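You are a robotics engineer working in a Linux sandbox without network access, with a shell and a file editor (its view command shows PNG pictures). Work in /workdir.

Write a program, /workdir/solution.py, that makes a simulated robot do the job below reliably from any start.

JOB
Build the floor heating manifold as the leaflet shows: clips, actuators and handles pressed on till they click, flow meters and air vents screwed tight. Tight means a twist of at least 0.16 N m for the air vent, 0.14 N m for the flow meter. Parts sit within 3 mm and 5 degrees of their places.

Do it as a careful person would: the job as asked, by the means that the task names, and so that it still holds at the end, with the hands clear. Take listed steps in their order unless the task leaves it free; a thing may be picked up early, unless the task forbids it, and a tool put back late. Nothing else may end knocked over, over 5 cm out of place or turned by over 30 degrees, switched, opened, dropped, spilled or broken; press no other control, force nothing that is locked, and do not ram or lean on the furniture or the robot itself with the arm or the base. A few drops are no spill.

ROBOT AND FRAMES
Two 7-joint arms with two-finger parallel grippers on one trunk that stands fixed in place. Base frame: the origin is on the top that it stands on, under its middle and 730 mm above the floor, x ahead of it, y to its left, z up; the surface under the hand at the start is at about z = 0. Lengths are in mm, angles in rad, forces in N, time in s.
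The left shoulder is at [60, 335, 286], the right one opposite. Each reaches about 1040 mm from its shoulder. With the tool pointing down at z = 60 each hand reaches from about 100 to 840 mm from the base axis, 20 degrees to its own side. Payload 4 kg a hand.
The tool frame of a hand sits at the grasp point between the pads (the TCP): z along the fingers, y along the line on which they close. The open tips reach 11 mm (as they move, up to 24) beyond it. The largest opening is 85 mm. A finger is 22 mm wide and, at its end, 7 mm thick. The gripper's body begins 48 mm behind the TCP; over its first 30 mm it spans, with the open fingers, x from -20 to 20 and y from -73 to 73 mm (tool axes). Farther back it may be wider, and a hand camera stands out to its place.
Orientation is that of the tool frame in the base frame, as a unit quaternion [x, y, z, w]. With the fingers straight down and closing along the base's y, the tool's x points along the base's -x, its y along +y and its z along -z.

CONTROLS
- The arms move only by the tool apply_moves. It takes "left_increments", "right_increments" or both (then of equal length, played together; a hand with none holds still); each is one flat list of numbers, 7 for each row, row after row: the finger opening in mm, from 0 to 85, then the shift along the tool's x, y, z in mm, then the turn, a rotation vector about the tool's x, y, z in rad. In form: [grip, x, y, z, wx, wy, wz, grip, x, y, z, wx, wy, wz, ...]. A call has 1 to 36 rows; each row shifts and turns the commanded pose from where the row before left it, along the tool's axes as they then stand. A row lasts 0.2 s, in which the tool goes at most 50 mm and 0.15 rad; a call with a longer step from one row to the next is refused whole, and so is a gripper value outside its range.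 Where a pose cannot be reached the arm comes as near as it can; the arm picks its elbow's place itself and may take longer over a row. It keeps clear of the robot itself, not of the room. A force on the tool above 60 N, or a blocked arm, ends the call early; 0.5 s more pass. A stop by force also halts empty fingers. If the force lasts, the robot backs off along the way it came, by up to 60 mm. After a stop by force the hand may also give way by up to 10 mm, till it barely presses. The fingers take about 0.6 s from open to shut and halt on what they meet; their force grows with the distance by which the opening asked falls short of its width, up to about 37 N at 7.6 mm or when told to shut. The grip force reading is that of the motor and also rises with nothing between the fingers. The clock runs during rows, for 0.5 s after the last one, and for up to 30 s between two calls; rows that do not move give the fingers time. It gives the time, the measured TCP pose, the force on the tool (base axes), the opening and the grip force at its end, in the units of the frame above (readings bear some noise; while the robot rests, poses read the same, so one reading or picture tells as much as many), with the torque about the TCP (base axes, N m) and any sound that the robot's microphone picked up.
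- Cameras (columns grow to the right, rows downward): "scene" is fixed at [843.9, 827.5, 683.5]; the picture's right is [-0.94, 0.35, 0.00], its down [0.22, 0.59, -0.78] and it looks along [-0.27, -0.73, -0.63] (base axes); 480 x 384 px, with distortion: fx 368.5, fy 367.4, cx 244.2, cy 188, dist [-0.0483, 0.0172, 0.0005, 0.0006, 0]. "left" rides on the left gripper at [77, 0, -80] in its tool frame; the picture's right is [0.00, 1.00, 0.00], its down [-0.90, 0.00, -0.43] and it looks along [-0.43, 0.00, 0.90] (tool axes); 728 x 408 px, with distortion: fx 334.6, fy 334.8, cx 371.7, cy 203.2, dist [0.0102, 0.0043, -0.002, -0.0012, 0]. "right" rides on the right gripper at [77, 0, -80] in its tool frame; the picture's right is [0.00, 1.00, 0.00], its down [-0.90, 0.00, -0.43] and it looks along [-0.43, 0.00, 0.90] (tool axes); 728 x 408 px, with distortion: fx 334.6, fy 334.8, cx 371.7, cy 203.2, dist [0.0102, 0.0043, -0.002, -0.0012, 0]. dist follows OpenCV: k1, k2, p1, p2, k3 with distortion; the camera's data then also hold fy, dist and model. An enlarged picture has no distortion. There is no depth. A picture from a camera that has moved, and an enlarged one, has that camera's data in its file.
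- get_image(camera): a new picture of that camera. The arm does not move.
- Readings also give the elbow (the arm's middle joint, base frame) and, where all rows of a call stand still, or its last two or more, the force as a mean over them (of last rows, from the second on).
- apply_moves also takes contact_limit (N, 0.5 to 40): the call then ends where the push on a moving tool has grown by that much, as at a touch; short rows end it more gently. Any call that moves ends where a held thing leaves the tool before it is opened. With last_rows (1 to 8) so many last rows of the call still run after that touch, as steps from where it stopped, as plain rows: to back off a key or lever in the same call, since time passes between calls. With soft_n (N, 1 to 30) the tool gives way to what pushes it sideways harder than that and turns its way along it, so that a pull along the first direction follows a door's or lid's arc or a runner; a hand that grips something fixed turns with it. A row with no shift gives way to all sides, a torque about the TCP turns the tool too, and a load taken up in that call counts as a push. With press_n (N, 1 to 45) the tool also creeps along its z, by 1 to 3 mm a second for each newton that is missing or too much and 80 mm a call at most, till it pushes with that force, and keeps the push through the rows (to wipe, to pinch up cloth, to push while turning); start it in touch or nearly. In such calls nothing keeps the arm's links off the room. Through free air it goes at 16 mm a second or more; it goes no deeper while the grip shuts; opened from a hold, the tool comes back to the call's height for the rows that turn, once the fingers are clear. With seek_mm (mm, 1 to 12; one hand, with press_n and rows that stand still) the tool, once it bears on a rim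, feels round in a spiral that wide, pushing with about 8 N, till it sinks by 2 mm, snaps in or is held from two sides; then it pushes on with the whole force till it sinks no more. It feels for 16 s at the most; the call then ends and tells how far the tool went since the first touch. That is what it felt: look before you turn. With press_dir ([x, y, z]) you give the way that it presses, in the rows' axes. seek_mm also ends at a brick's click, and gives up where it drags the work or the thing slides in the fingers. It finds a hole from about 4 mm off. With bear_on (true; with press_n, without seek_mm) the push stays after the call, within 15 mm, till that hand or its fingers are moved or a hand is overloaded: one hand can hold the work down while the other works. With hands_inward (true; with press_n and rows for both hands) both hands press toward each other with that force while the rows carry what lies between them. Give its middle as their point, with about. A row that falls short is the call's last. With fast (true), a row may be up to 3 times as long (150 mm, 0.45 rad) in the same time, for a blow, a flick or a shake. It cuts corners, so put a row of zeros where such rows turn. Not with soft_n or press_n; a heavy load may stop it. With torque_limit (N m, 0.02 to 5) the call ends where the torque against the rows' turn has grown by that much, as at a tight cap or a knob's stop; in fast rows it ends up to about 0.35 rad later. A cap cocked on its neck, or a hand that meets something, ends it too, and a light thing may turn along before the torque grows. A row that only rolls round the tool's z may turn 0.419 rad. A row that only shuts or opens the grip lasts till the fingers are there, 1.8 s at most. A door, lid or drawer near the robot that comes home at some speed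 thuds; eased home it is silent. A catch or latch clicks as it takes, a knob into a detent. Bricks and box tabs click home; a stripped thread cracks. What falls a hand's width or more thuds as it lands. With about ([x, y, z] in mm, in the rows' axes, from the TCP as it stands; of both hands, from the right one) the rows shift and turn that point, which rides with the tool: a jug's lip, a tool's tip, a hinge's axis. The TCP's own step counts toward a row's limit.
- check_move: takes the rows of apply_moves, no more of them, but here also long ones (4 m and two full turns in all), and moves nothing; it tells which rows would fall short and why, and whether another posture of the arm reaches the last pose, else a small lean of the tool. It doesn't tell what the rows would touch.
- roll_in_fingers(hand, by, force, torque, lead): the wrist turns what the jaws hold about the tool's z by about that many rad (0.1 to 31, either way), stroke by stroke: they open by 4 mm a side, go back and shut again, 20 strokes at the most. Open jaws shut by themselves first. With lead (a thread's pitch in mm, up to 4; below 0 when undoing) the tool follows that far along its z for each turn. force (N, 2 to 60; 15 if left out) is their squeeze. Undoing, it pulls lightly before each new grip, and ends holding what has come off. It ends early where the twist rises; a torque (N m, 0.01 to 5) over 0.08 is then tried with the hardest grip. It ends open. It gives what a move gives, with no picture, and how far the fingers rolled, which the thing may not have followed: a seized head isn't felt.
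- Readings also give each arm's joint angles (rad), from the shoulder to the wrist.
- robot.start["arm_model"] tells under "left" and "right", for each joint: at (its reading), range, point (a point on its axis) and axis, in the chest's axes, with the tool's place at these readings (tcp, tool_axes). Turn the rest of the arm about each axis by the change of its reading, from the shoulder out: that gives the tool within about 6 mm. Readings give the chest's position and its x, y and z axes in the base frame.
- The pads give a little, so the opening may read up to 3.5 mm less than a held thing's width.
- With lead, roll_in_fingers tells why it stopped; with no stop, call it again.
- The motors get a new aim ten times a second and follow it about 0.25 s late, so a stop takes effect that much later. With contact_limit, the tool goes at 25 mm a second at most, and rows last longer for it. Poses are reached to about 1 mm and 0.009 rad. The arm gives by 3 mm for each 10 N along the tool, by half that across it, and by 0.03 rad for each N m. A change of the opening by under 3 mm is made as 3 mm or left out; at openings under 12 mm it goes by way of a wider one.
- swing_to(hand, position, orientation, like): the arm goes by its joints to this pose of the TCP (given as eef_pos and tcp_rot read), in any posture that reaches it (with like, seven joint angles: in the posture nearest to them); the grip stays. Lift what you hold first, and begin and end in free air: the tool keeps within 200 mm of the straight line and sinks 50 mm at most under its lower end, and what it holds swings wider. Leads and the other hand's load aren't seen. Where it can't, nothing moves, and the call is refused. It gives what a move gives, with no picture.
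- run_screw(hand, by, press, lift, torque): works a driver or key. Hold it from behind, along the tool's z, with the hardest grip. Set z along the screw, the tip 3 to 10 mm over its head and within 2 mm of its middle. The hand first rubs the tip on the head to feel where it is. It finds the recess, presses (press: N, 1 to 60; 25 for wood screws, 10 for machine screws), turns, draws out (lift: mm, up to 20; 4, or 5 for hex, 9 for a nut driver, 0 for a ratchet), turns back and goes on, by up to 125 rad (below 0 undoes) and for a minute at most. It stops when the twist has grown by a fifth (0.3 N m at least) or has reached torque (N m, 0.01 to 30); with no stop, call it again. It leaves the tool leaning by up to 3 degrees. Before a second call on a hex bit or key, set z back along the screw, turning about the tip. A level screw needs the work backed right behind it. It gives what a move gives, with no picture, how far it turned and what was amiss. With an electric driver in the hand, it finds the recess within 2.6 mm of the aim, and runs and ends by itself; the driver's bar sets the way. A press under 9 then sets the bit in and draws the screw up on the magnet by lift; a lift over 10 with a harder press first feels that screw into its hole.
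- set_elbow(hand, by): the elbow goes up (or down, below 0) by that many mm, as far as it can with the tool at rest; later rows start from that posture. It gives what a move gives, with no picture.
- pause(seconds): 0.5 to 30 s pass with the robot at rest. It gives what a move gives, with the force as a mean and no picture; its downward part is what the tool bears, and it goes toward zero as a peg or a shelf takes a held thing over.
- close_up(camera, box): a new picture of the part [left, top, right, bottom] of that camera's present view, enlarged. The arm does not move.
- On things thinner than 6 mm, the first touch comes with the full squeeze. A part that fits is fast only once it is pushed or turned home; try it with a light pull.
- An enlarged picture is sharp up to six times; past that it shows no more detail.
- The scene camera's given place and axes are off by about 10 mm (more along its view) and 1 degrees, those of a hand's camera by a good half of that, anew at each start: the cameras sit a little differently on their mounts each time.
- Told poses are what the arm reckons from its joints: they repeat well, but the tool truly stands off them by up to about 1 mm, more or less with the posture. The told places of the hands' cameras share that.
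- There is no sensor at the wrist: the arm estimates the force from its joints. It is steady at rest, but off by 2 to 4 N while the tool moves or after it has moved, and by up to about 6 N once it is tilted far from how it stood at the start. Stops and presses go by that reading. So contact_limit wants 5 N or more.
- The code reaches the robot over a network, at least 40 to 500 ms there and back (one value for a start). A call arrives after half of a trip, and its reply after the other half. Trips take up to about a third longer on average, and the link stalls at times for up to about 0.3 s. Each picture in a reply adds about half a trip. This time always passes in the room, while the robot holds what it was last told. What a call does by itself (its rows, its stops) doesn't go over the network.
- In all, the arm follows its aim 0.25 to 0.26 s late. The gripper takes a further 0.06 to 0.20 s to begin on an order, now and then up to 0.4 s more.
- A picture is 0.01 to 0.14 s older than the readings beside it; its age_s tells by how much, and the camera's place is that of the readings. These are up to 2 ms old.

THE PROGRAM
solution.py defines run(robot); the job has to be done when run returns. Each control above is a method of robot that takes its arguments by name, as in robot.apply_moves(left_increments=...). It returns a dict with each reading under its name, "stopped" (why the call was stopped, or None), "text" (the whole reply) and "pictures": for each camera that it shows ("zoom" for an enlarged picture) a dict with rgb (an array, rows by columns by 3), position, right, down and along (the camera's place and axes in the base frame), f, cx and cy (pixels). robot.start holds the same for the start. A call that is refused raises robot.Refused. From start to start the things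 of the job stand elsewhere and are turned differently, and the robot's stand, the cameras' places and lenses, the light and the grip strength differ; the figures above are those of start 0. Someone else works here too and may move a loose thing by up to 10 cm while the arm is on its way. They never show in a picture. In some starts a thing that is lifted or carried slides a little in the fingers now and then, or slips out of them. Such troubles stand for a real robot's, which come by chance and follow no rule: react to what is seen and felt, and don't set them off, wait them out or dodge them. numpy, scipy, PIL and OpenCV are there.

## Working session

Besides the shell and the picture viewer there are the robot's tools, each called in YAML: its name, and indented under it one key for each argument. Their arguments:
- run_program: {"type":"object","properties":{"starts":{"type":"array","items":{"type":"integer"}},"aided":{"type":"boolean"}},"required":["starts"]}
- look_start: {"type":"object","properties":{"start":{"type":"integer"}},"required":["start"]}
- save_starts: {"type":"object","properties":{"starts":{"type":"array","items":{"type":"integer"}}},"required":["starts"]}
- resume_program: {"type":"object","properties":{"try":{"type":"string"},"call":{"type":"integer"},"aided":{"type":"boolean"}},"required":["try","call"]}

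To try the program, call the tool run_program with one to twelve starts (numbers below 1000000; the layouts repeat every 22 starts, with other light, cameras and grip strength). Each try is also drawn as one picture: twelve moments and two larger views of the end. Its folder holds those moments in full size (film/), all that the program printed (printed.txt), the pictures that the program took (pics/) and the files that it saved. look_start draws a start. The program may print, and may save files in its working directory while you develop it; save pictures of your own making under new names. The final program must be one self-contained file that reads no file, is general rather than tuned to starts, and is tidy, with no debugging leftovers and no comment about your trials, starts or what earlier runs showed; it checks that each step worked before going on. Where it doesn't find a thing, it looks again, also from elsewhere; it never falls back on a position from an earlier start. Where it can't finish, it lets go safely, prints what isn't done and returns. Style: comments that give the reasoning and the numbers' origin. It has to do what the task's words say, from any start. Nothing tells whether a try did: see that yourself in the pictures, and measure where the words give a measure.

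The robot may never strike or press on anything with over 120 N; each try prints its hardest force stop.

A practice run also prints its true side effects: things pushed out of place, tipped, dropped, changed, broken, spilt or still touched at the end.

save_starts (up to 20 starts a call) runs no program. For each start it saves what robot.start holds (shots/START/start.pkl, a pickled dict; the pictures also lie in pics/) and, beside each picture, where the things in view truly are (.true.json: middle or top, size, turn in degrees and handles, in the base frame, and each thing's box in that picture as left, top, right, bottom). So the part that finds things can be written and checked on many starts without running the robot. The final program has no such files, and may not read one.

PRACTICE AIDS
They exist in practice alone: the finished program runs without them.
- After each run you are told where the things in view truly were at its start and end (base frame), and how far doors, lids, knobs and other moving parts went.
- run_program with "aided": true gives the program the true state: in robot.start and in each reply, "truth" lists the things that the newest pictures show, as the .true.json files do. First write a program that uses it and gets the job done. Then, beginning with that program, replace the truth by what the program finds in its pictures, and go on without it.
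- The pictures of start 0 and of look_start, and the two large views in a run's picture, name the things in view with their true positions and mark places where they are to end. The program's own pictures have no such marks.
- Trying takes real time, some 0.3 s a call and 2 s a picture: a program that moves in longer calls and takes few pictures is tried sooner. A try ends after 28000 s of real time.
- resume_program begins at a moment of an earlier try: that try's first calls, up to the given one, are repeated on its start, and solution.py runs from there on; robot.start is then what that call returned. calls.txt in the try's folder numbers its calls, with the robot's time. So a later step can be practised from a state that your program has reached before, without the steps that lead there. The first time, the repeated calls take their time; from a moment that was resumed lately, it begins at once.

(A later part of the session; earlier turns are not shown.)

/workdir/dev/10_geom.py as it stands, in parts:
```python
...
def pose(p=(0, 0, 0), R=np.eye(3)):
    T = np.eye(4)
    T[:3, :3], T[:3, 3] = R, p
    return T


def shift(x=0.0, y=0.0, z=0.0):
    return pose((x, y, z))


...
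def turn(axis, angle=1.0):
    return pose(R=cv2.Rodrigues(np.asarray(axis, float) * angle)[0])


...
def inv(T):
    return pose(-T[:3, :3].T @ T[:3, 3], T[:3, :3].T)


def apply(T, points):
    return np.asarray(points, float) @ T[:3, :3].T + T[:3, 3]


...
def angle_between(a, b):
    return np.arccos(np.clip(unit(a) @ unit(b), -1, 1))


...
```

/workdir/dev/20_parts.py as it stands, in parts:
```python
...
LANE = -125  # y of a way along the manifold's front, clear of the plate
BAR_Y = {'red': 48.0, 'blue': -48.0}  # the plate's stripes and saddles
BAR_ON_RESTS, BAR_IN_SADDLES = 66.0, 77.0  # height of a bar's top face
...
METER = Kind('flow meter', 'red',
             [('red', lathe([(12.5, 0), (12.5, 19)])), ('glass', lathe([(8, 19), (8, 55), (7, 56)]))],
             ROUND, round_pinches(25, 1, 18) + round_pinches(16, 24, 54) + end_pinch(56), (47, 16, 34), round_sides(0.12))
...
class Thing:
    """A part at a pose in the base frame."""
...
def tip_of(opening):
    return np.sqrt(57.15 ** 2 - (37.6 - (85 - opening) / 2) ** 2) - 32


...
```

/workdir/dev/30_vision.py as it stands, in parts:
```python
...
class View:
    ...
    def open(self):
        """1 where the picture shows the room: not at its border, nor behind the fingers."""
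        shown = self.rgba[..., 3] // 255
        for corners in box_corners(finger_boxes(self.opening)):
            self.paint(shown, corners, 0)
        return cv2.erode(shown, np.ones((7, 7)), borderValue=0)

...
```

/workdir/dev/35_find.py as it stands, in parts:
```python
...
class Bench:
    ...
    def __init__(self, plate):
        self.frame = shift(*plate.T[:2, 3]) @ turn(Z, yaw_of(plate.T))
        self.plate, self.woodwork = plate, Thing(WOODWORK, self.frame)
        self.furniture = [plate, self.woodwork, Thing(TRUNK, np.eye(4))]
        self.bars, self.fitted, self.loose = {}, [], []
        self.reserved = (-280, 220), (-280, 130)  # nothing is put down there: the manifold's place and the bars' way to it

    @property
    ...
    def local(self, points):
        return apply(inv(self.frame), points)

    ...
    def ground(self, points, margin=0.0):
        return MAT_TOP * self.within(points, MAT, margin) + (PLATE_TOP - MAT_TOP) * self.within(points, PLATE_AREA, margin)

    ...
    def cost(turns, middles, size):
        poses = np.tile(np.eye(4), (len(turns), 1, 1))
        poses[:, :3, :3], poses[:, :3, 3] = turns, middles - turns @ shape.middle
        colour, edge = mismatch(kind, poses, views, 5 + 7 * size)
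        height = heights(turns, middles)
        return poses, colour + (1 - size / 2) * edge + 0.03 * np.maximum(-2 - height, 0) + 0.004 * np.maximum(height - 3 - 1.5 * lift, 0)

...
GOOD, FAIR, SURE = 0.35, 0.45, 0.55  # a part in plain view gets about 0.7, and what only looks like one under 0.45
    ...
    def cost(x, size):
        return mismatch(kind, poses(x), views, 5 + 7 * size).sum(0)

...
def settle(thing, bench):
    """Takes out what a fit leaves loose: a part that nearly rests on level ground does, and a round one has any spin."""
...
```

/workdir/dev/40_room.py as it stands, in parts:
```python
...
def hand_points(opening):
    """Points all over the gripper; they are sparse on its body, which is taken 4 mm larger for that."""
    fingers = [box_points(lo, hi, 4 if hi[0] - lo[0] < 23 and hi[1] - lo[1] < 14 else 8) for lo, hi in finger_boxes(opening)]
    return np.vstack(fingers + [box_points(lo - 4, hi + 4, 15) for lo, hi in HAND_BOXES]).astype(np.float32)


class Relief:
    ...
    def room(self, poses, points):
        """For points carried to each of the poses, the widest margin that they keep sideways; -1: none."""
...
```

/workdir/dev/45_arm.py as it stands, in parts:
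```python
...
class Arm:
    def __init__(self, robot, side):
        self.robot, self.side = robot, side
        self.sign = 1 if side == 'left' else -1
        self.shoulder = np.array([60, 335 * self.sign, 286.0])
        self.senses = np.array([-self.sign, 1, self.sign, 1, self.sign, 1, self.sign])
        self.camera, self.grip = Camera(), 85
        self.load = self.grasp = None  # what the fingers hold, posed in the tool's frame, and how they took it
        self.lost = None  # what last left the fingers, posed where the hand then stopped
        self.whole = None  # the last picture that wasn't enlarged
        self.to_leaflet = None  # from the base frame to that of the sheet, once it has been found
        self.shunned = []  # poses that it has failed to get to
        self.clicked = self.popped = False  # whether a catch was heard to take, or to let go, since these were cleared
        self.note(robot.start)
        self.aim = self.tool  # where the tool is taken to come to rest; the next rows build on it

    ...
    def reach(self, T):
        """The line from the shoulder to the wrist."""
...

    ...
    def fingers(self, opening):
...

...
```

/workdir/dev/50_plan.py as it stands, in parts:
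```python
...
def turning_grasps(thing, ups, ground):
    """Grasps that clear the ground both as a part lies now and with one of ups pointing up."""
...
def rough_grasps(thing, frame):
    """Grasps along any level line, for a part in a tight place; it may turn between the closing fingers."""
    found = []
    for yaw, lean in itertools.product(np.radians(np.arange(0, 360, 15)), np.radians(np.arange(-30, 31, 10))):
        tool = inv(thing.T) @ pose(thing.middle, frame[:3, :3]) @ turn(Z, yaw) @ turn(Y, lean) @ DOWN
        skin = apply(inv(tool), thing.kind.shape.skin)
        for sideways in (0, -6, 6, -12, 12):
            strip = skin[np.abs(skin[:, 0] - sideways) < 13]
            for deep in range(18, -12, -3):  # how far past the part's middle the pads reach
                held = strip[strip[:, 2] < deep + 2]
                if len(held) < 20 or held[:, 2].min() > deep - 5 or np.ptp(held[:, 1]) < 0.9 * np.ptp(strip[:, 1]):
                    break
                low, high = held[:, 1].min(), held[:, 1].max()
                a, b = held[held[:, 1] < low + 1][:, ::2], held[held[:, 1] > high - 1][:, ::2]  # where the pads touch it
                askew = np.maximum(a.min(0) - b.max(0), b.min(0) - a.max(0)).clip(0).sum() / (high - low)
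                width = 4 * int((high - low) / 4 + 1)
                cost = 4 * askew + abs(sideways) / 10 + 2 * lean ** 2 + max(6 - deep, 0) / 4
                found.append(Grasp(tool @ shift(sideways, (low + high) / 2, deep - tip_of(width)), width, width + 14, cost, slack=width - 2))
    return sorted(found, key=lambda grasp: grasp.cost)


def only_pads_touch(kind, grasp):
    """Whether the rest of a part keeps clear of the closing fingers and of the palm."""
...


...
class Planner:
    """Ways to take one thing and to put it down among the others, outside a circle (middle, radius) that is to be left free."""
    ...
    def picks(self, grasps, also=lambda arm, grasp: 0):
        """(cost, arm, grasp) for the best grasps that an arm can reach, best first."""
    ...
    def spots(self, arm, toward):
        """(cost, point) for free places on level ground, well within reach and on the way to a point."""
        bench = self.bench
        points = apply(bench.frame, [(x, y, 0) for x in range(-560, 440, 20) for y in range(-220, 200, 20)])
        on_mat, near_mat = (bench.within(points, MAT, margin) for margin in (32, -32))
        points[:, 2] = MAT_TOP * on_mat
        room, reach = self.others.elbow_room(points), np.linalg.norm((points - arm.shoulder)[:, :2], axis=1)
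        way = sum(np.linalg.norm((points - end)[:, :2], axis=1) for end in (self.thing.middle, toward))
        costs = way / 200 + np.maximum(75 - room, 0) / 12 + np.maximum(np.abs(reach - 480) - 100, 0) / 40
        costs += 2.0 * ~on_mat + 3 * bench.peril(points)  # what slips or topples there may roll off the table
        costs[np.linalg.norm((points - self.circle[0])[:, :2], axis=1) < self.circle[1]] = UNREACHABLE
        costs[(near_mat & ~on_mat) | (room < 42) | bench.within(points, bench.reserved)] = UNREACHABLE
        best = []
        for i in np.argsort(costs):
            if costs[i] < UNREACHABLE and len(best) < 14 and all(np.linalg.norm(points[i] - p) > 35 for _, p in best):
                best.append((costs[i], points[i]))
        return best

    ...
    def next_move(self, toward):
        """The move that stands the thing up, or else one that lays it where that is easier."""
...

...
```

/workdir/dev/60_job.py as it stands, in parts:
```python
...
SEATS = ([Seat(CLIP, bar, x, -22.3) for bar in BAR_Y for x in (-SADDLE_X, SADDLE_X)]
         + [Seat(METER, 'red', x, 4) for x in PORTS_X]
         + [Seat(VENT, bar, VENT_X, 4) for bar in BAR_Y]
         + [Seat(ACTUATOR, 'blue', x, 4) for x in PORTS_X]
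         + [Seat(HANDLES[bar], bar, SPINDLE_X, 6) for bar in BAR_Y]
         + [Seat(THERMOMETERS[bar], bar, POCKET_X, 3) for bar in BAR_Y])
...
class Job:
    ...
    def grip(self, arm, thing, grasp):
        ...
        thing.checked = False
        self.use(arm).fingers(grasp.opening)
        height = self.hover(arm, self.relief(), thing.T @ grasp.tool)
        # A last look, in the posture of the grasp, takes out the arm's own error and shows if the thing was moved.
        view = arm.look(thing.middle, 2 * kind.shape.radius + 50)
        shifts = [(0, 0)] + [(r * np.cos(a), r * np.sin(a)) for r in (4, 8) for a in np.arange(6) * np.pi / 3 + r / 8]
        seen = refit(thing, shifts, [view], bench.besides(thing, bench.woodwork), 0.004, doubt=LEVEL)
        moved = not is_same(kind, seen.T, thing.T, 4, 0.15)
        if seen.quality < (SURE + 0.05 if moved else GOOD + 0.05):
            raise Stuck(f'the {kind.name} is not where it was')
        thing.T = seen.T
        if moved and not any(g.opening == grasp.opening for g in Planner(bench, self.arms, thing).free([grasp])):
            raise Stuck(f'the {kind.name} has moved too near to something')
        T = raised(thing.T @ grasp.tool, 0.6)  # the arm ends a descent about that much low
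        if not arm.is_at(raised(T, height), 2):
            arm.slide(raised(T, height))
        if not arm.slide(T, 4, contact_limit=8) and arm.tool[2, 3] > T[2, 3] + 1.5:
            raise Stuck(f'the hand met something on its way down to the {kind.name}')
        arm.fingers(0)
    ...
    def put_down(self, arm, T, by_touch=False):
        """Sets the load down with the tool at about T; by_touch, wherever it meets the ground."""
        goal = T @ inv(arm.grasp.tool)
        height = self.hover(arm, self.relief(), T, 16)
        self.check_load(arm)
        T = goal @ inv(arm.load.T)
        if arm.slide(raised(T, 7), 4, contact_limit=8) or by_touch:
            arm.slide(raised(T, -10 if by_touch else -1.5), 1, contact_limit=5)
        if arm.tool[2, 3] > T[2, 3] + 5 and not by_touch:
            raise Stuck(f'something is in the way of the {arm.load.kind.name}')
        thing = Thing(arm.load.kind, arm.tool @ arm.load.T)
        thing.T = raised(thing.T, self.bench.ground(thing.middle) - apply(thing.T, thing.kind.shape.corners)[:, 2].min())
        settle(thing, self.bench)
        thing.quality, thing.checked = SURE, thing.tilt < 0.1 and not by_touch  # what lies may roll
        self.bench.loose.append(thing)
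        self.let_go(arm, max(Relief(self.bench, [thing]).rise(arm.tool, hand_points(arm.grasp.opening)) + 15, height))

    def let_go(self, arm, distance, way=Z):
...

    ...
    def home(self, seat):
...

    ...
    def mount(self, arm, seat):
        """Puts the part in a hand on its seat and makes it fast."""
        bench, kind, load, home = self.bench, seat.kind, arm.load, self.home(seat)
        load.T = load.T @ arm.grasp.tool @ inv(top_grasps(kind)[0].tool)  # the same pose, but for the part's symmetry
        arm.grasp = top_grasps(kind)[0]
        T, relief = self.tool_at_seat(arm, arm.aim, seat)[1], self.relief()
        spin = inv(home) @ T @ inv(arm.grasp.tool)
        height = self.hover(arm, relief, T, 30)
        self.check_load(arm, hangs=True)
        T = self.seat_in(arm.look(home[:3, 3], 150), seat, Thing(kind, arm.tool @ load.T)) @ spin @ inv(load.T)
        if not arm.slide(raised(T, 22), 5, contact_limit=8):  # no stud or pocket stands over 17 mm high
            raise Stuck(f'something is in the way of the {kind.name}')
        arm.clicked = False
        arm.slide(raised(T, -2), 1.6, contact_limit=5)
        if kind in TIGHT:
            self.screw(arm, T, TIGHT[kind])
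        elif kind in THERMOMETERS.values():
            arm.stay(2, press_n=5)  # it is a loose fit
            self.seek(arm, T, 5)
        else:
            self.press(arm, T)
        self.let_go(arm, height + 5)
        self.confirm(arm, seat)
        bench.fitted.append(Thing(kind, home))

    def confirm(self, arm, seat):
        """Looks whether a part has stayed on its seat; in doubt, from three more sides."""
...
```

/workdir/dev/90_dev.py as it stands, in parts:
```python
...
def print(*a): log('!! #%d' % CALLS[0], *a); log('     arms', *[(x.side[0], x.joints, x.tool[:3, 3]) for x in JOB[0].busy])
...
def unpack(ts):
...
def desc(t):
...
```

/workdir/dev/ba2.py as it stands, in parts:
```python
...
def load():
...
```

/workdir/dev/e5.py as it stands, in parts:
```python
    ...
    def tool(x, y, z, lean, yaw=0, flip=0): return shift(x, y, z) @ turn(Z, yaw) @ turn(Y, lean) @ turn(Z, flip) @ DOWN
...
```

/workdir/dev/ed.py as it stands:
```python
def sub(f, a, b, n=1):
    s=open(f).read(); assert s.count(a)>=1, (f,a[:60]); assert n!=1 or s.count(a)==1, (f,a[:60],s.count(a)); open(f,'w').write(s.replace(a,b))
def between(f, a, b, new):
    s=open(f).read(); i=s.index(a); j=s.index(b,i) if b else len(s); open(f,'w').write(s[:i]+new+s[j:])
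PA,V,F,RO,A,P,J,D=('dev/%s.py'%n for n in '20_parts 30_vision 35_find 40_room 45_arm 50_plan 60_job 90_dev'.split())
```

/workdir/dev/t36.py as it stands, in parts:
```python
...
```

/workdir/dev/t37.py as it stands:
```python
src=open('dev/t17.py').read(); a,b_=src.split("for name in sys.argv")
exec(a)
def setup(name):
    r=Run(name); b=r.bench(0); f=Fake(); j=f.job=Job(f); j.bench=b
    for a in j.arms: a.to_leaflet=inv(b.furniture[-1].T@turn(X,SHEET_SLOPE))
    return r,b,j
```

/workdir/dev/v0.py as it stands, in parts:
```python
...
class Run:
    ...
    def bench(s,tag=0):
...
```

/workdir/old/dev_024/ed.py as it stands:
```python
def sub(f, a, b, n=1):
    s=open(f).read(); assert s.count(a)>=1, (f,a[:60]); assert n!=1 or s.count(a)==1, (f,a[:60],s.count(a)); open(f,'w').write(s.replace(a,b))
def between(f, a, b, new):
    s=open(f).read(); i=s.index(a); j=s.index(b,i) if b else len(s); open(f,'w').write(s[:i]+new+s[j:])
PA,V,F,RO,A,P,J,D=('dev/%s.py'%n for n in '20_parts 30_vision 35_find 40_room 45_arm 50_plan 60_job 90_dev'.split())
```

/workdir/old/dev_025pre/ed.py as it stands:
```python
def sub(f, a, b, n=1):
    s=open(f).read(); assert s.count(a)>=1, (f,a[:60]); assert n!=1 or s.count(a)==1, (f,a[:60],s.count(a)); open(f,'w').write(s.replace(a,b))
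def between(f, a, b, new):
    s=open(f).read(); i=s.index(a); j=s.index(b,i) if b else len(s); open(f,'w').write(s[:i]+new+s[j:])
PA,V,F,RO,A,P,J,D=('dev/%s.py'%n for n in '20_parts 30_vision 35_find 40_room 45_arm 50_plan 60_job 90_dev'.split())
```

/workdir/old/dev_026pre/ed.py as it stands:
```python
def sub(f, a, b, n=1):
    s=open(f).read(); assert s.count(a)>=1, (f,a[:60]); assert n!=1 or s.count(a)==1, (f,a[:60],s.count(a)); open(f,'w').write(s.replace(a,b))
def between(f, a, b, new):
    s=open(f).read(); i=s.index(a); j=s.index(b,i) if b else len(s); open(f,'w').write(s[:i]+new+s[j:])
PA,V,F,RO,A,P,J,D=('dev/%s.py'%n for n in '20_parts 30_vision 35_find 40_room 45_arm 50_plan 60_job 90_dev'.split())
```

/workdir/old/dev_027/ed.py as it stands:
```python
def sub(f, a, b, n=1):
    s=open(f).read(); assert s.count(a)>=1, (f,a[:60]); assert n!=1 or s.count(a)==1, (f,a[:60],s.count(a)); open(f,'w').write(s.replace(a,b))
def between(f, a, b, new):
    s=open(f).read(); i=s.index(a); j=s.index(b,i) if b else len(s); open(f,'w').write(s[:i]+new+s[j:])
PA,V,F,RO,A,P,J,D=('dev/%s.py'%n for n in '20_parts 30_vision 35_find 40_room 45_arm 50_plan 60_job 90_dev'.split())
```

View /workdir/v/m1.png

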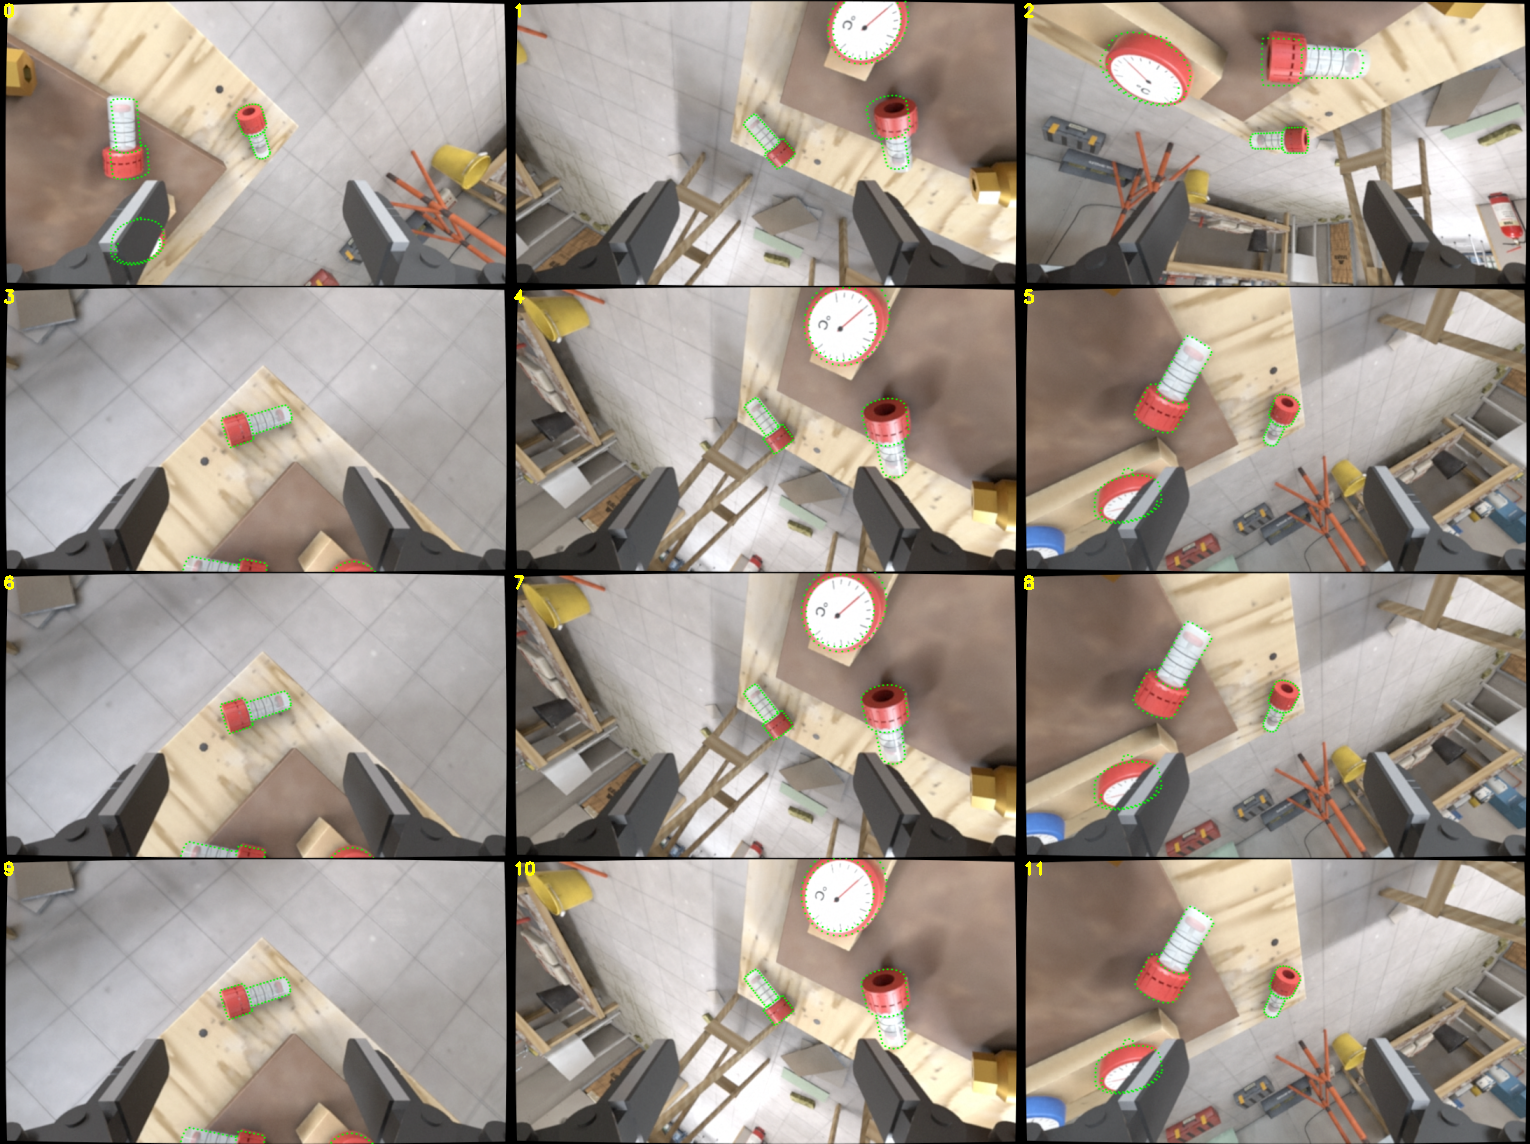

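```bash
cd /workdir; cat > dev/t47.py <<'E'
exec(open('dev/t37.py').read())
r,b,j=setup('036_start72'); a=j.arms[0]
for c in BAR_Y: b.bars[c].T=b.frame@shift(0,BAR_Y[c],BAR_IN_SADDLES)
b.fitted=[Thing(s.kind,j.home(s)) for s in SEATS[:6]]; b.reserved=(-280,220),(LANE,130); j.bars_to_do=[]
b.loose=unpack(pickle.load(open('v/t46.pkl','rb')))
def near(at): return min(b.loose,key=lambda t:np.linalg.norm(b.local(t.middle)[:2]-at))
v=near([189,-76]); v.T=pose([638,364,15],np.eye(3))@shift(z=15)@turn(Y,np.pi/2)@shift(z=-25)
v=near([-219,20]); v.T=b.frame@shift(270,-30,15)
for at in ([438,-231],[380,-137]):
    thing=near(at); print(desc(thing,b),thing.middle,thing.T[:3,2])
    pl=Planner(b,j.arms,thing); ground=b.ground(apply(thing.T,thing.kind.shape.corners)).min()
    print('  spots',[(round(c,1),*b.local(p)[:2].round().astype(int).tolist()) for c,p in pl.spots(a,b.frame[:3,3])])
    for nm,ups in (('ready',thing.kind.ready),('sides',thing.kind.sides)):
        gs=turning_grasps(thing,ups,ground); picks=pl.picks(gs); print('  ',nm,len(gs),'picks',len(picks),[round(p[0],1) for p in picks[:5]])
    for f in (Planner.next_move,Planner.plain_move,Planner.rough_move):
        m=f(pl,b.frame[:3,3]); print('  ',f.__name__,m and (round(m[0],1),m[1].side,m[3] is not None and b.local(m[3][:3,3])))
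E
OMP_NUM_THREADS=1 python3 dev/t47.py & OMP_NUM_THREADS=1 python3 dev/t36.py 036_start72 2>&1 | tail -70; wait
```

```text
flow meter[ 439.1 -231.1   11.3] t96 q0.69 [914.04 227.84  11.33] [ 0.3  -0.95 -0.12]
  spots [(np.float64(3.7), 240, 60), (np.float64(4.6), 220, -100), (np.float64(5.2), 220, 20), (np.float64(5.3), 20, -160), (np.float64(5.4), -20, -160), (np.float64(5.6), -200, -140), (np.float64(6.0), 280, 40), (np.float64(6.1), -240, -140), (np.float64(6.2), -300, 60), (np.float64(6.3), -340, 40), (np.float64(6.5), 260, -100), (np.float64(6.6), 300, -100), (np.float64(6.8), 160, -140), (np.float64(6.9), -380, 60)]
   ready 76 picks 0 []
   sides 1996 picks 0 []
   next_move None
   plain_move None
   rough_move None
flow meter[ 380.3 -132.9   26.3] t96 q0.70 [802.98 255.57  26.33] [ 0.19  0.97 -0.12]
  spots [(np.float64(3.1), 240, 60), (np.float64(4.2), 220, -100), (np.float64(4.6), 220, 20), (np.float64(5.0), 20, -160), (np.float64(5.0), -20, -160), (np.float64(5.3), -200, -140), (np.float64(5.4), 280, 40), (np.float64(5.7), -300, 60), (np.float64(5.7), -240, -140), (np.float64(5.9), -340, 40), (np.float64(6.0), 300, -100), (np.float64(6.1), 260, -100), (np.float64(6.5), 160, -140), (np.float64(6.5), -380, 60)]
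   ready 1136 picks 0 []
   sides 6641 picks 150 [np.float64(2.5), np.float64(2.6), np.float64(2.7), np.float64(2.7), np.float64(2.7)]
   next_move (np.float64(8.4), 'left', array([243.68,  57.5 ,  42.49]))
   plain_move (np.float64(8.4), 'left', array([243.68,  57.5 ,  42.49]))
   rough_move (np.float64(1.2), 'left', False)
     next_move actuator[-219.    19.6   34. ] t89 q0.51 7.3
  take l actuator[-219.    19.6   34. ] t89 q0.51 [272. -61.  34.] w38 c1.2 lean 29 up [0. 0. 1.]
     next_move air vent[188.7 -75.9  27.2] t91 q0.49 4.5
  take l air vent[188.7 -75.9  27.2] t91 q0.49 [627. 160.  27.] w30 c0.6 lean 9 up [1. 0. 0.]
clearing: done
  take l flow bar[ -28.9 -128.4   51.9] t0 q0.60 [511. -31.  52.] w30 c1.9 lean 0 up [0. 0. 1.]
flow bar: done
  take l return bar[ -29.3 -194.3   52. ] t0 q0.52 [557. -78.  52.] w30 c0.7 lean 0 up [0. 0. 1.]
return bar: done
     next_move clip[-257.4 -186.    24. ] t89 q0.67 4.0
  take r clip[-257.4 -186.    24. ] t89 q0.67 [ 390. -233.   24.] w48 c1.1 lean 34 up [0. 0. 1.]
  take r clip[-200. -140.   29.] t0 q0.55 [ 398. -160.   29.] w48 c0.3 lean 0 up None
clip at -110 mm on the flow bar: done
     next_move clip[-413.3 -114.3   29. ] t0 q0.58 5.0
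  take r clip[-413.3 -114.3   29. ] t0 q0.58 [ 229. -293.   29.] w48 c0.6 lean 34 up [0. 0. 1.]
  take r clip[-200. -140.   29.] t0 q0.55 [ 398. -160.   29.] w48 c0.3 lean 0 up None
clip at 110 mm on the flow bar: done
     next_move clip[-332.9 -128.3   24. ] t89 q0.67 5.1
  take r clip[-332.9 -128.3   24. ] t89 q0.67 [ 296. -246.   24.] w48 c2.0 lean 45 up [0. 0. 1.]
  take r clip[-200. -140.   29.] t0 q0.55 [ 398. -160.   29.] w48 c0.3 lean 0 up None
clip at -110 mm on the return bar: done
     next_move clip[-463.9 -134.1   16. ] t86 q0.59 7.3
  take r clip[-463.9 -134.1   16. ] t86 q0.59 [ 208. -343.   16.] w48 c2.8 lean 48 up [0. 0. 1.]
  take r clip[-200. -140.   29.] t0 q0.55 [ 398. -160.   29.] w48 c0.3 lean 0 up None
clip at 110 mm on the return bar: done
     next_move flow meter[ 247.3 -100.7   23.6] t93 q0.61 10.4
  take l flow meter[ 247.3 -100.7   23.6] t93 q0.61 [686. 184.  24.] w16 c5.5 lean 29 up [0. 0. 1.]
  take l flow meter[220.  60.  43.] t0 q0.55 [553. 278.  43.] w16 c0.3 lean 0 up None
flow meter at 75 mm on the flow bar: done
     next_move flow meter[ 438.3 -230.9    9. ] t91 q0.63 14.4
  take l flow meter[ 438.3 -230.9    9. ] t91 q0.63 [913. 227.   9.] w56 c4.0 lean 40 up [ 0.7   0.7  -0.12]
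     next_move flow meter[ 125.6 -257.6    9.3] t93 q0.70 9.1
  take r flow meter[ 125.6 -257.6    9.3] t93 q0.70 [711. -13.   9.] w56 c3.0 lean 20 up [ 0.96 -0.26 -0.12]
     next_move flow meter[   0.  -180.    26.3] t96 q0.55 6.5
  take r flow meter[   0.  -180.    26.3] t96 q0.55 [568. -47.  26.] w16 c3.4 lean 29 up [0. 0. 1.]
  take r flow meter[   0. -180.   43.] t0 q0.55 [568. -47.  43.] w16 c0.0 lean 0 up None
flow meter at 25 mm on the flow bar: done
     next_move flow meter[ 220.  -100.    26.3] t96 q0.55 7.7
  take l flow meter[ 220.  -100.    26.3] t96 q0.55 [666. 165.  26.] w25 c1.3 lean 29 up [ 0.99  0.   -0.12]
     next_move flow meter[ 220.  -100.    26.3] t96 q0.55 7.7
  take l flow meter[ 220.  -100.    26.3] t96 q0.55 [666. 165.  26.] w25 c1.3 lean 29 up [ 0.99  0.   -0.12]
     next_move flow meter[ 220.  -100.    26.3] t96 q0.55 7.7
  take l flow meter[ 220.  -100.    26.3] t96 q0.55 [666. 165.  26.] w25 c1.3 lean 29 up [ 0.99  0.   -0.12]
     next_move flow meter[ 220.  -100.    26.3] t96 q0.55 7.7
  take l flow meter[ 220.  -100.    26.3] t96 q0.55 [666. 165.  26.] w25 c1.3 lean 29 up [ 0.99  0.   -0.12]
     next_move flow meter[ 220.  -100.    26.3] t96 q0.55 7.7
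  take l flow meter[ 220.  -100.    26.3] t96 q0.55 [666. 165.  26.] w25 c1.3 lean 29 up [ 0.99  0.   -0.12]
     next_move flow meter[ 220.  -100.    26.3] t96 q0.55 7.7
  take l flow meter[ 220.  -100.    26.3] t96 q0.55 [666. 165.  26.] w25 c1.3 lean 29 up [ 0.99  0.   -0.12]
     next_move flow meter[ 220.  -100.    26.3] t96 q0.55 7.7
  take l flow meter[ 220.  -100.    26.3] t96 q0.55 [666. 165.  26.] w25 c1.3 lean 29 up [ 0.99  0.   -0.12]
     next_move flow meter[ 220.  -100.    26.3] t96 q0.55 7.7
  take l flow meter[ 220.  -100.    26.3] t96 q0.55 [666. 165.  26.] w25 c1.3 lean 29 up [ 0.99  0.   -0.12]
     next_move flow meter[ 220.  -100.    26.3] t96 q0.55 7.7
  take l flow meter[ 220.  -100.    26.3] t96 q0.55 [666. 165.  26.] w25 c1.3 lean 29 up [ 0.99  0.   -0.12]
     next_move flow meter[ 220.  -100.    26.3] t96 q0.55 7.7
  take l flow meter[ 220.  -100.    26.3] t96 q0.55 [666. 165.  26.] w25 c1.3 lean 29 up [ 0.99  0.   -0.12]
no flow meter could be stood up flow meter at -25 mm on the flow bar
036_start72 rows 3505 loaded 1040 z pct [ 39.  54.  85. 119. 138.] over manifold 241 off mat 24 low ok 26 26 swings [3, 0] swivels 6 dev 4.2 leaflet/mast/spare [ 62.25 167.85   0.14] awk 2.2 134s
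```

```bash
cd /workdir; cat > dev/t48.py <<'E'
exec(open('dev/t37.py').read())
r,b,j=setup('036_start72'); a=j.arms[0]
for c in BAR_Y: b.bars[c].T=b.frame@shift(0,BAR_Y[c],BAR_IN_SADDLES)
b.fitted=[Thing(s.kind,j.home(s)) for s in SEATS[:6]]; b.reserved=(-280,220),(LANE,130); j.bars_to_do=[]
b.loose=unpack(pickle.load(open('v/t46.pkl','rb')))
def near(at): return min(b.loose,key=lambda t:np.linalg.norm(b.local(t.middle)[:2]-at))
v=near([189,-76]); v.T=pose([638,364,15],np.eye(3))@shift(z=15)@turn(Y,np.pi/2)@shift(z=-25)
v=near([-219,20]); v.T=b.frame@shift(270,-30,15)
thing=near([380,-137])
_pd=Planner.put_downs
def pd(p,arm,g,spots,*x):
    t0=time.time(); r=_pd(p,arm,g,spots,*x); T=p.thing.T@g.tool
    print('     pd',arm.side,'w',g.width,'gc %.1f'%g.cost,'lean %d'%np.degrees(angle_between(T[:3,2],-Z)),'down-lean %d'%np.degrees(angle_between(-g.tool[:3,2],g.up)),'-> %.1f'%r[1],r[0] is not None and b.local(r[0][:3,3]).round(),'%.1fs'%(time.time()-t0)); return r
Planner.put_downs=pd
for k in range(3):
    pl=Planner(b,j.arms,thing); print(desc(thing,b),thing.T[:3,2]@b.frame[:3,:3])
    for x in j.arms: print('  spots',[(float(round(c,1)),*b.local(p)[:2].round().astype(int).tolist()) for c,p in pl.spots(x,b.frame[:3,3])])
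    m=pl.next_move(b.frame[:3,3]); print('  =>',m[0],m[1].side,m[2].up)
    thing.T=m[3]@inv(m[2].tool); settle(thing,b)
    if thing.tilt<0.1: break
E
OMP_NUM_THREADS=1 python3 dev/t48.py
```

```text
flow meter[ 380.3 -132.9   26.3] t96 q0.70 [ 0.83  0.55 -0.12]
  spots [(3.1, 240, 60), (4.2, 220, -100), (4.6, 220, 20), (5.0, 20, -160), (5.0, -20, -160), (5.3, -200, -140), (5.4, 280, 40), (5.7, -300, 60), (5.7, -240, -140), (5.9, -340, 40), (6.0, 300, -100), (6.1, 260, -100), (6.5, 160, -140), (6.5, -380, 60)]
  spots [(3.9, 0, -180), (4.8, -200, -140), (5.3, -200, -180), (5.5, -20, -140), (5.6, 20, -140), (6.0, -240, -140), (6.2, -240, -180), (6.3, -40, -180), (6.6, -160, -140), (7.0, 40, -180), (7.2, -160, -180), (7.3, -280, -160), (8.1, 220, -100), (8.3, -300, 60)]
     pd left w 56 gc 2.4 lean 30 down-lean 6 -> 5.9 [244.  58.  42.] 0.3s
     pd left w 56 gc 2.4 lean 35 down-lean 8 -> 6.3 [243.  58.  44.] 0.3s
     pd left w 56 gc 2.6 lean 21 down-lean 8 -> 5.9 [243.  59.  44.] 0.3s
  => 8.356811491258929 left [ 0.86 -0.5  -0.12]
flow meter[240.   60.   26.3] t96 q0.70 [ 0.86  0.5  -0.12]
  spots [(1.9, 240, 60), (3.7, 220, 20), (4.2, 220, -100), (4.6, 280, 40), (4.7, 20, -160), (4.7, -20, -160), (4.8, -200, -140), (4.9, -300, 60), (5.1, -340, 40), (5.2, -240, -140), (5.7, -380, 60), (6.2, 260, -100), (6.4, -200, -180), (6.4, -340, 0)]
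  spots [(3.7, 0, -180), (4.3, -200, -140), (4.9, -200, -180), (5.1, -20, -140), (5.3, 20, -140), (5.4, -240, -140), (5.8, -240, -180), (6.1, -40, -180), (6.1, -160, -140), (6.8, -280, -160), (6.8, -160, -180), (6.8, 40, -180), (7.5, -300, 60), (7.6, 240, 60)]
     pd left w 16 gc 2.9 lean 39 down-lean 56 -> 2.6 [254.  74.  62.] 0.1s
     pd left w 16 gc 3.2 lean 44 down-lean 51 -> 2.5 [257.  70.  64.] 0.1s
     pd left w 16 gc 3.4 lean 29 down-lean 66 -> 8.5 [297.  50.  58.] 0.1s
  => 5.544108456255151 left [0. 0. 1.]
```

```bash
cd /workdir; sed -i 's/^v=near(\[189,-76\]).*/v=near([189,-76]); v.T=b.frame@shift(266,10,30)@turn(Y,np.pi\/2)@shift(z=-25)/; s/^v=near(\[-219,20\]).*/v=near([-219,20]); v.T=b.frame@shift(-300,60,15)/; s/^thing=near(\[380,-137\])/thing=near([438,-231]); thing.T=b.frame@shift(220,-100,26.3)@turn(Z,float(sys.argv[1]))@turn(Y,np.pi\/2+0.12)@shift(z=-28)/' dev/t48.py; (OMP_NUM_THREADS=1 python3 dev/t48.py 0 > v/a.txt &); OMP_NUM_THREADS=1 python3 dev/t48.py 1; sleep 3; cat v/a.txt
```

```text
flow meter[ 220.  -100.    26.3] t96 q0.69 [ 0.54  0.84 -0.12]
  spots [(2.8, 240, -80), (3.9, 280, -80), (4.1, 220, -40), (4.2, 20, -160), (4.2, 340, 60), (4.3, -20, -160), (4.5, -200, -140), (4.9, -240, -140), (5.2, 220, 60), (5.2, 220, -120), (5.7, 160, -140), (5.8, 300, 60), (6.0, -200, -180), (6.1, 340, 20)]
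  spots [(3.2, 0, -180), (4.0, -200, -140), (4.5, -200, -180), (4.7, -20, -140), (4.9, 20, -140), (5.2, -240, -140), (5.4, -240, -180), (5.6, -40, -180), (5.8, -160, -140), (6.3, 40, -180), (6.4, -160, -180), (6.5, -280, -160), (6.8, 220, -100), (7.8, -320, -140)]
     pd left w 16 gc 3.2 lean 45 down-lean 51 -> 3.3 [250. -63.  64.] 0.1s
     pd left w 16 gc 3.4 lean 29 down-lean 66 -> 4.8 [290. -63.  58.] 0.1s
     pd left w 16 gc 3.5 lean 39 down-lean 56 -> 3.5 [250. -63.  62.] 0.1s
  => 6.59518213961738 left [0. 0. 1.]
flow meter[ 220.  -100.    26.3] t96 q0.69 [ 0.99 -0.   -0.12]
  spots [(2.8, 240, -80), (3.9, 280, -80), (4.1, 220, -40), (4.2, 20, -160), (4.2, 340, 60), (4.3, -20, -160), (4.5, -200, -140), (4.9, -240, -140), (5.2, 220, 60), (5.2, 220, -120), (5.7, 160, -140), (5.8, 300, 60), (6.0, -200, -180), (6.1, 340, 20)]
  spots [(3.2, 0, -180), (4.0, -200, -140), (4.5, -200, -180), (4.7, -20, -140), (4.9, 20, -140), (5.2, -240, -140), (5.4, -240, -180), (5.6, -40, -180), (5.8, -160, -140), (6.3, 40, -180), (6.4, -160, -180), (6.5, -280, -160), (6.8, 220, -100), (7.8, -320, -140)]
     pd left w 25 gc 1.2 lean 14 down-lean 14 -> 6.7 [217. -86.  46.] 0.4s
     pd left w 25 gc 1.2 lean 9 down-lean 10 -> 6.3 [229. -99.  46.] 0.5s
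     pd left w 25 gc 1.2 lean 4 down-lean 4 -> 5.7 [230. -98.  45.] 0.4s
  => 6.886069243284679 left [-0.99  0.   -0.12]
flow meter[240.  -80.   26.3] t96 q0.69 [ 0.5   0.86 -0.12]
  spots [(2.6, 240, -80), (3.8, 280, -80), (4.0, 220, -40), (4.1, 340, 60), (4.4, 20, -160), (4.4, -20, -160), (4.6, -200, -140), (5.1, -240, -140), (5.1, 220, 60), (5.3, 220, -120), (5.7, 300, 60), (5.8, 160, -140), (6.0, 340, 20), (6.1, 300, -40)]
  spots [(3.3, 0, -180), (4.1, -200, -140), (4.6, -200, -180), (4.8, -20, -140), (5.0, 20, -140), (5.3, -240, -140), (5.5, -240, -180), (5.7, -40, -180), (5.9, -160, -140), (6.4, 40, -180), (6.6, -160, -180), (6.6, -280, -160), (7.0, 220, -100), (7.9, -320, -140)]
     pd left w 16 gc 2.9 lean 40 down-lean 56 -> 3.3 [250. -63.  62.] 0.1s
     pd left w 16 gc 3.2 lean 44 down-lean 51 -> 3.2 [250. -63.  64.] 0.1s
     pd left w 16 gc 3.4 lean 29 down-lean 66 -> 4.7 [290. -63.  58.] 0.1s
  => 6.264759106742115 left [0. 0. 1.]
```

```bash
cd /workdir; python3 - <<'E'
exec(open('dev/ed.py').read())
sub(P,'''    """Grasps along any level line, for a part in a tight place; it may turn between the closing fingers."""''','''    """Grasps along any level line, for a part in a tight or far place; it may turn between the closing fingers."""''')
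sub(P,"np.radians(np.arange(-30, 31, 10))):\n        tool = inv(thing.T)","np.radians(np.arange(-60, 61, 10))):\n        tool = inv(thing.T)")
sub(P,"""        costs[np.linalg.norm((points - self.circle[0])""","""        costs += sum(2.0 * (np.linalg.norm((points - tried)[:, :2], axis=1) < 30) for tried in bench.tried)
        costs[np.linalg.norm((points - self.circle[0])""")
sub(F,"""        self.bars, self.fitted, self.loose = {}, [], []
""","""        self.bars, self.fitted, self.loose = {}, [], []
        self.tried = []  # where parts were put down since one was last fitted; going back there would be going round in circles
""")
sub(J,"""        self.bench.loose.append(thing)
        self.let_go(arm, max(""","""        self.bench.loose.append(thing)
        self.bench.tried.append(thing.middle)
        self.let_go(arm, max(""")
sub(J,"""        bench.fitted.append(Thing(kind, home))
""","""        bench.fitted.append(Thing(kind, home))
        bench.tried.clear()
""")
sub(J,"""        if seen.quality < (SURE + 0.05 if moved else GOOD + 0.05):
""","""        if seen.quality < (SURE + 0.05 if moved else GOOD + 0.05):
            arm.shunned.append(thing.T @ grasp.tool)  # if it is still there, it shows badly from this side
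""")
sub(A,"# poses that it has failed to get to","# poses that it has failed to get to, or to see from")
E
cat >> dev/t47.py <<'E'
thing=near([438,-231]); pl=Planner(b,j.arms,thing); t0=time.time(); picks=pl.picks(rough_grasps(thing,b.frame)); print(len(picks),time.time()-t0)
for c,arm,g in picks[:8]:
    T=thing.T@g.tool; print('%.1f g%.1f'%(c,g.cost),arm.side,g.width,g.opening,'z',T[:3,2],'y.axis %.2f'%abs(g.tool[2,1]),'middle in tool',apply(inv(g.tool),thing.kind.shape.middle)-[0,0,tip_of(g.width)],'span %d'%np.linalg.norm(arm.reach(T)),'low %.1f'%apply(T,hand_points(g.width))[:,2].min())
E
OMP_NUM_THREADS=1 python3 dev/t47.py | grep -v spots
```

```text
flow meter[ 439.1 -231.1   11.3] t96 q0.69 [914.04 227.84  11.33] [ 0.3  -0.95 -0.12]
   ready 76 picks 0 []
   sides 1996 picks 0 []
   next_move None
   plain_move None
   rough_move (np.float64(4.2), 'left', False)
flow meter[ 380.3 -132.9   26.3] t96 q0.70 [802.98 255.57  26.33] [ 0.19  0.97 -0.12]
   ready 1136 picks 0 []
   sides 6641 picks 150 [np.float64(2.5), np.float64(2.6), np.float64(2.7), np.float64(2.7), np.float64(2.7)]
   next_move (np.float64(8.4), 'left', array([243.68,  57.5 ,  42.49]))
   plain_move (np.float64(8.4), 'left', array([243.68,  57.5 ,  42.49]))
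   rough_move (np.float64(1.2), 'left', False)
63 1.3495118618011475
4.2 g2.6 left 60 74 z [ 0.64  0.   -0.77] y.axis 0.95 middle in tool [-6.    0.89 -3.  ] span 658 low 5.8
4.2 g2.5 left 60 74 z [ 0.64  0.   -0.77] y.axis 0.95 middle in tool [-12.     0.89  -6.  ] span 664 low 7.4
4.3 g2.5 left 60 74 z [ 0.64  0.   -0.77] y.axis 0.95 middle in tool [-12.     0.89  -9.  ] span 666 low 5.1
4.5 g2.5 left 60 74 z [ 0.64  0.   -0.77] y.axis 0.95 middle in tool [-12.     0.89 -12.  ] span 668 low 2.8
4.7 g3.2 left 60 74 z [ 0.62 -0.17 -0.77] y.axis 0.83 middle in tool [-6.    1.51 -6.  ] span 660 low 3.5
4.7 g3.2 left 60 68 z [ 0.62 -0.17 -0.77] y.axis 0.83 middle in tool [-6.    1.51 -6.  ] span 660 low 3.5
4.8 g3.4 left 60 74 z [ 0.64  0.   -0.77] y.axis 0.95 middle in tool [-6.    0.99  0.  ] span 656 low 8.1
4.8 g3.2 left 60 74 z [ 0.64  0.   -0.77] y.axis 0.95 middle in tool [-12.     0.89  -3.  ] span 662 low 9.7
```

```bash
cd /workdir; cat > dev/t49.py <<'E'
exec(open('dev/t47.py').read().split('for at in')[0])
thing=near([438,-231]); pl=Planner(b,j.arms,thing)
def show(c,g):
    T=thing.T@g.tool; print('%.1f g%.1f'%(c,g.cost),g.width,g.opening,'z',T[:3,2],'y.axis %.2f'%abs(g.tool[2,1]),'middle in tool',apply(inv(g.tool),thing.kind.shape.middle)-[0,0,tip_of(g.width)],'span %d'%np.linalg.norm(a.reach(T)),'low %.1f'%apply(T,hand_points(g.width))[:,2].min(),'arm %.1f'%a.cost(T),'room',pl.others.room(T,hand_points(g.width)),pl.all.room(T,hand_points(g.opening)),only_pads_touch(thing.kind,g))
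gs=[g for g in rough_grasps(thing,b.frame) if abs(g.tool[2,1])>0.98 and (thing.T@g.tool)[0,2]>0.55]
for g in gs[:24]: show(0,g)
print()
gs=[g for g in turning_grasps(thing,METER.sides,0) if abs(g.tool[2,1])>0.98 and (thing.T@g.tool)[0,2]>0.5]
for g in gs[:14]: show(0,g)
E
OMP_NUM_THREADS=1 python3 dev/t49.py
```

```text
0.0 g1.0 60 74 z [ 0.62  0.17 -0.77] y.axis 0.99 middle in tool [ -0.     0.35 -18.  ] span 680 low -9.5 arm 3.0 room [-1] [-1] True
0.0 g1.0 60 74 z [ 0.62  0.17 -0.77] y.axis 0.99 middle in tool [ -0.     0.35 -15.  ] span 678 low -7.2 arm 2.8 room [-1] [-1] True
0.0 g1.0 60 74 z [ 0.62  0.17 -0.77] y.axis 0.99 middle in tool [ -0.     0.35 -12.  ] span 677 low -4.9 arm 2.7 room [-1] [-1] True
0.0 g1.0 60 74 z [ 0.62  0.17 -0.77] y.axis 0.99 middle in tool [-0.    0.35 -9.  ] span 675 low -2.6 arm 2.6 room [-1] [-1] True
0.0 g1.0 60 74 z [ 0.62  0.17 -0.77] y.axis 0.99 middle in tool [-0.    0.35 -6.  ] span 673 low -0.3 arm 2.5 room [-1] [-1] True
0.0 g1.0 60 74 z [ 0.62  0.17 -0.77] y.axis 0.99 middle in tool [  0.    -0.35 -18.  ] span 680 low -9.5 arm 3.0 room [-1] [-1] True
0.0 g1.0 60 74 z [ 0.62  0.17 -0.77] y.axis 0.99 middle in tool [  0.    -0.35 -15.  ] span 678 low -7.2 arm 2.8 room [-1] [-1] True
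0.0 g1.0 60 74 z [ 0.62  0.17 -0.77] y.axis 0.99 middle in tool [  0.    -0.35 -12.  ] span 677 low -4.9 arm 2.7 room [-1] [-1] True
0.0 g1.0 60 74 z [ 0.62  0.17 -0.77] y.axis 0.99 middle in tool [ 0.   -0.35 -9.  ] span 675 low -2.6 arm 2.6 room [-1] [-1] True
0.0 g1.0 60 74 z [ 0.62  0.17 -0.77] y.axis 0.99 middle in tool [ 0.   -0.35 -6.  ] span 673 low -0.3 arm 2.5 room [-1] [-1] True
0.0 g1.5 60 74 z [ 0.74  0.2  -0.64] y.axis 0.99 middle in tool [ -0.     0.35 -18.  ] span 650 low -8.7 arm 2.8 room [-1] [-1] True
0.0 g1.5 60 74 z [ 0.74  0.2  -0.64] y.axis 0.99 middle in tool [ -0.     0.35 -15.  ] span 648 low -6.7 arm 2.7 room [-1] [-1] True
0.0 g1.5 60 74 z [ 0.74  0.2  -0.64] y.axis 0.99 middle in tool [ -0.     0.35 -12.  ] span 646 low -4.8 arm 2.6 room [-1] [-1] True
0.0 g1.5 60 74 z [ 0.74  0.2  -0.64] y.axis 0.99 middle in tool [-0.    0.35 -9.  ] span 644 low -2.9 arm 2.5 room [-1] [-1] True
0.0 g1.5 60 74 z [ 0.74  0.2  -0.64] y.axis 0.99 middle in tool [-0.    0.35 -6.  ] span 642 low -1.0 arm 2.4 room [-1] [-1] True
0.0 g1.5 60 74 z [ 0.74  0.2  -0.64] y.axis 0.99 middle in tool [  0.    -0.35 -18.  ] span 650 low -22.0 arm 2.8 room [-1] [-1] True
0.0 g1.5 60 74 z [ 0.74  0.2  -0.64] y.axis 0.99 middle in tool [  0.    -0.35 -15.  ] span 648 low -20.0 arm 2.7 room [-1] [-1] True
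0.0 g1.5 60 74 z [ 0.74  0.2  -0.64] y.axis 0.99 middle in tool [  0.    -0.35 -12.  ] span 646 low -18.1 arm 2.6 room [-1] [-1] True
0.0 g1.5 60 74 z [ 0.74  0.2  -0.64] y.axis 0.99 middle in tool [ 0.   -0.35 -9.  ] span 644 low -16.2 arm 2.5 room [-1] [-1] True
0.0 g1.5 60 74 z [ 0.74  0.2  -0.64] y.axis 0.99 middle in tool [ 0.   -0.35 -6.  ] span 642 low -14.2 arm 2.4 room [-1] [-1] True
0.0 g1.6 60 74 z [ 0.62  0.17 -0.77] y.axis 0.99 middle in tool [  6.     0.35 -18.  ] span 676 low -13.4 arm 2.9 room [-1] [-1] True
0.0 g1.6 60 74 z [ 0.62  0.17 -0.77] y.axis 0.99 middle in tool [  6.     0.35 -15.  ] span 675 low -11.1 arm 2.8 room [-1] [-1] True
0.0 g1.6 60 74 z [ 0.62  0.17 -0.77] y.axis 0.99 middle in tool [  6.     0.35 -12.  ] span 673 low -8.8 arm 2.7 room [-1] [-1] True
0.0 g1.6 60 74 z [ 0.62  0.17 -0.77] y.axis 0.99 middle in tool [ 6.    0.35 -9.  ] span 671 low -6.5 arm 2.5 room [-1] [-1] True

0.0 g3.0 56 72 z [ 0.52  0.27 -0.81] y.axis 1.00 middle in tool [-8.  0. -2.] span 718 low 3.8 arm 100.0 room [12] [4] True
0.0 g3.0 56 72 z [ 0.52  0.27 -0.81] y.axis 1.00 middle in tool [ 8.  0. -2.] span 718 low 3.8 arm 100.0 room [-1] [-1] True
0.0 g3.1 56 72 z [ 0.65  0.3  -0.7 ] y.axis 1.00 middle in tool [-8.  0. -4.] span 681 low 2.2 arm 70.2 room [-1] [-1] True
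0.0 g3.1 56 72 z [ 0.71  0.31 -0.64] y.axis 1.00 middle in tool [-8.  0. -4.] span 665 low 2.3 arm 3.0 room [-1] [-1] True
0.0 g3.2 56 72 z [ 0.58  0.28 -0.76] y.axis 1.00 middle in tool [-8.  0. -2.] span 698 low 3.7 arm 100.0 room [4] [4] True
0.0 g3.2 56 72 z [ 0.58  0.28 -0.76] y.axis 1.00 middle in tool [ 8.  0. -2.] span 698 low 3.7 arm 100.0 room [-1] [-1] True
0.0 g3.3 56 72 z [ 0.65  0.3  -0.7 ] y.axis 1.00 middle in tool [-8.  0. -2.] span 679 low 3.6 arm 3.0 room [-1] [-1] True
0.0 g3.4 56 72 z [ 0.52  0.27 -0.81] y.axis 1.00 middle in tool [-4.  0. -1.] span 714 low 2.3 arm 100.0 room [12] [4] True
0.0 g3.4 56 72 z [ 0.52  0.27 -0.81] y.axis 1.00 middle in tool [ 4.  0. -1.] span 714 low 2.3 arm 100.0 room [-1] [-1] True
0.0 g3.4 56 72 z [ 0.71  0.31 -0.64] y.axis 1.00 middle in tool [-8.  0. -2.] span 663 low 3.6 arm 2.9 room [-1] [-1] True
0.0 g3.5 56 72 z [ 0.76  0.32 -0.57] y.axis 1.00 middle in tool [-8.  0. -2.] span 650 low 3.6 arm 3.0 room [-1] [-1] True
0.0 g3.7 56 72 z [ 0.81  0.32 -0.5 ] y.axis 1.00 middle in tool [-8.  0. -4.] span 640 low 2.6 arm 100.0 room [-1] [-1] True
0.0 g3.8 56 72 z [ 0.58  0.28 -0.76] y.axis 1.00 middle in tool [-4.  0. -0.] span 694 low 2.7 arm 100.0 room [-1] [-1] True
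0.0 g3.8 56 72 z [ 0.58  0.28 -0.76] y.axis 1.00 middle in tool [ 4.  0. -0.] span 694 low 2.7 arm 100.0 room [-1] [-1] True
```

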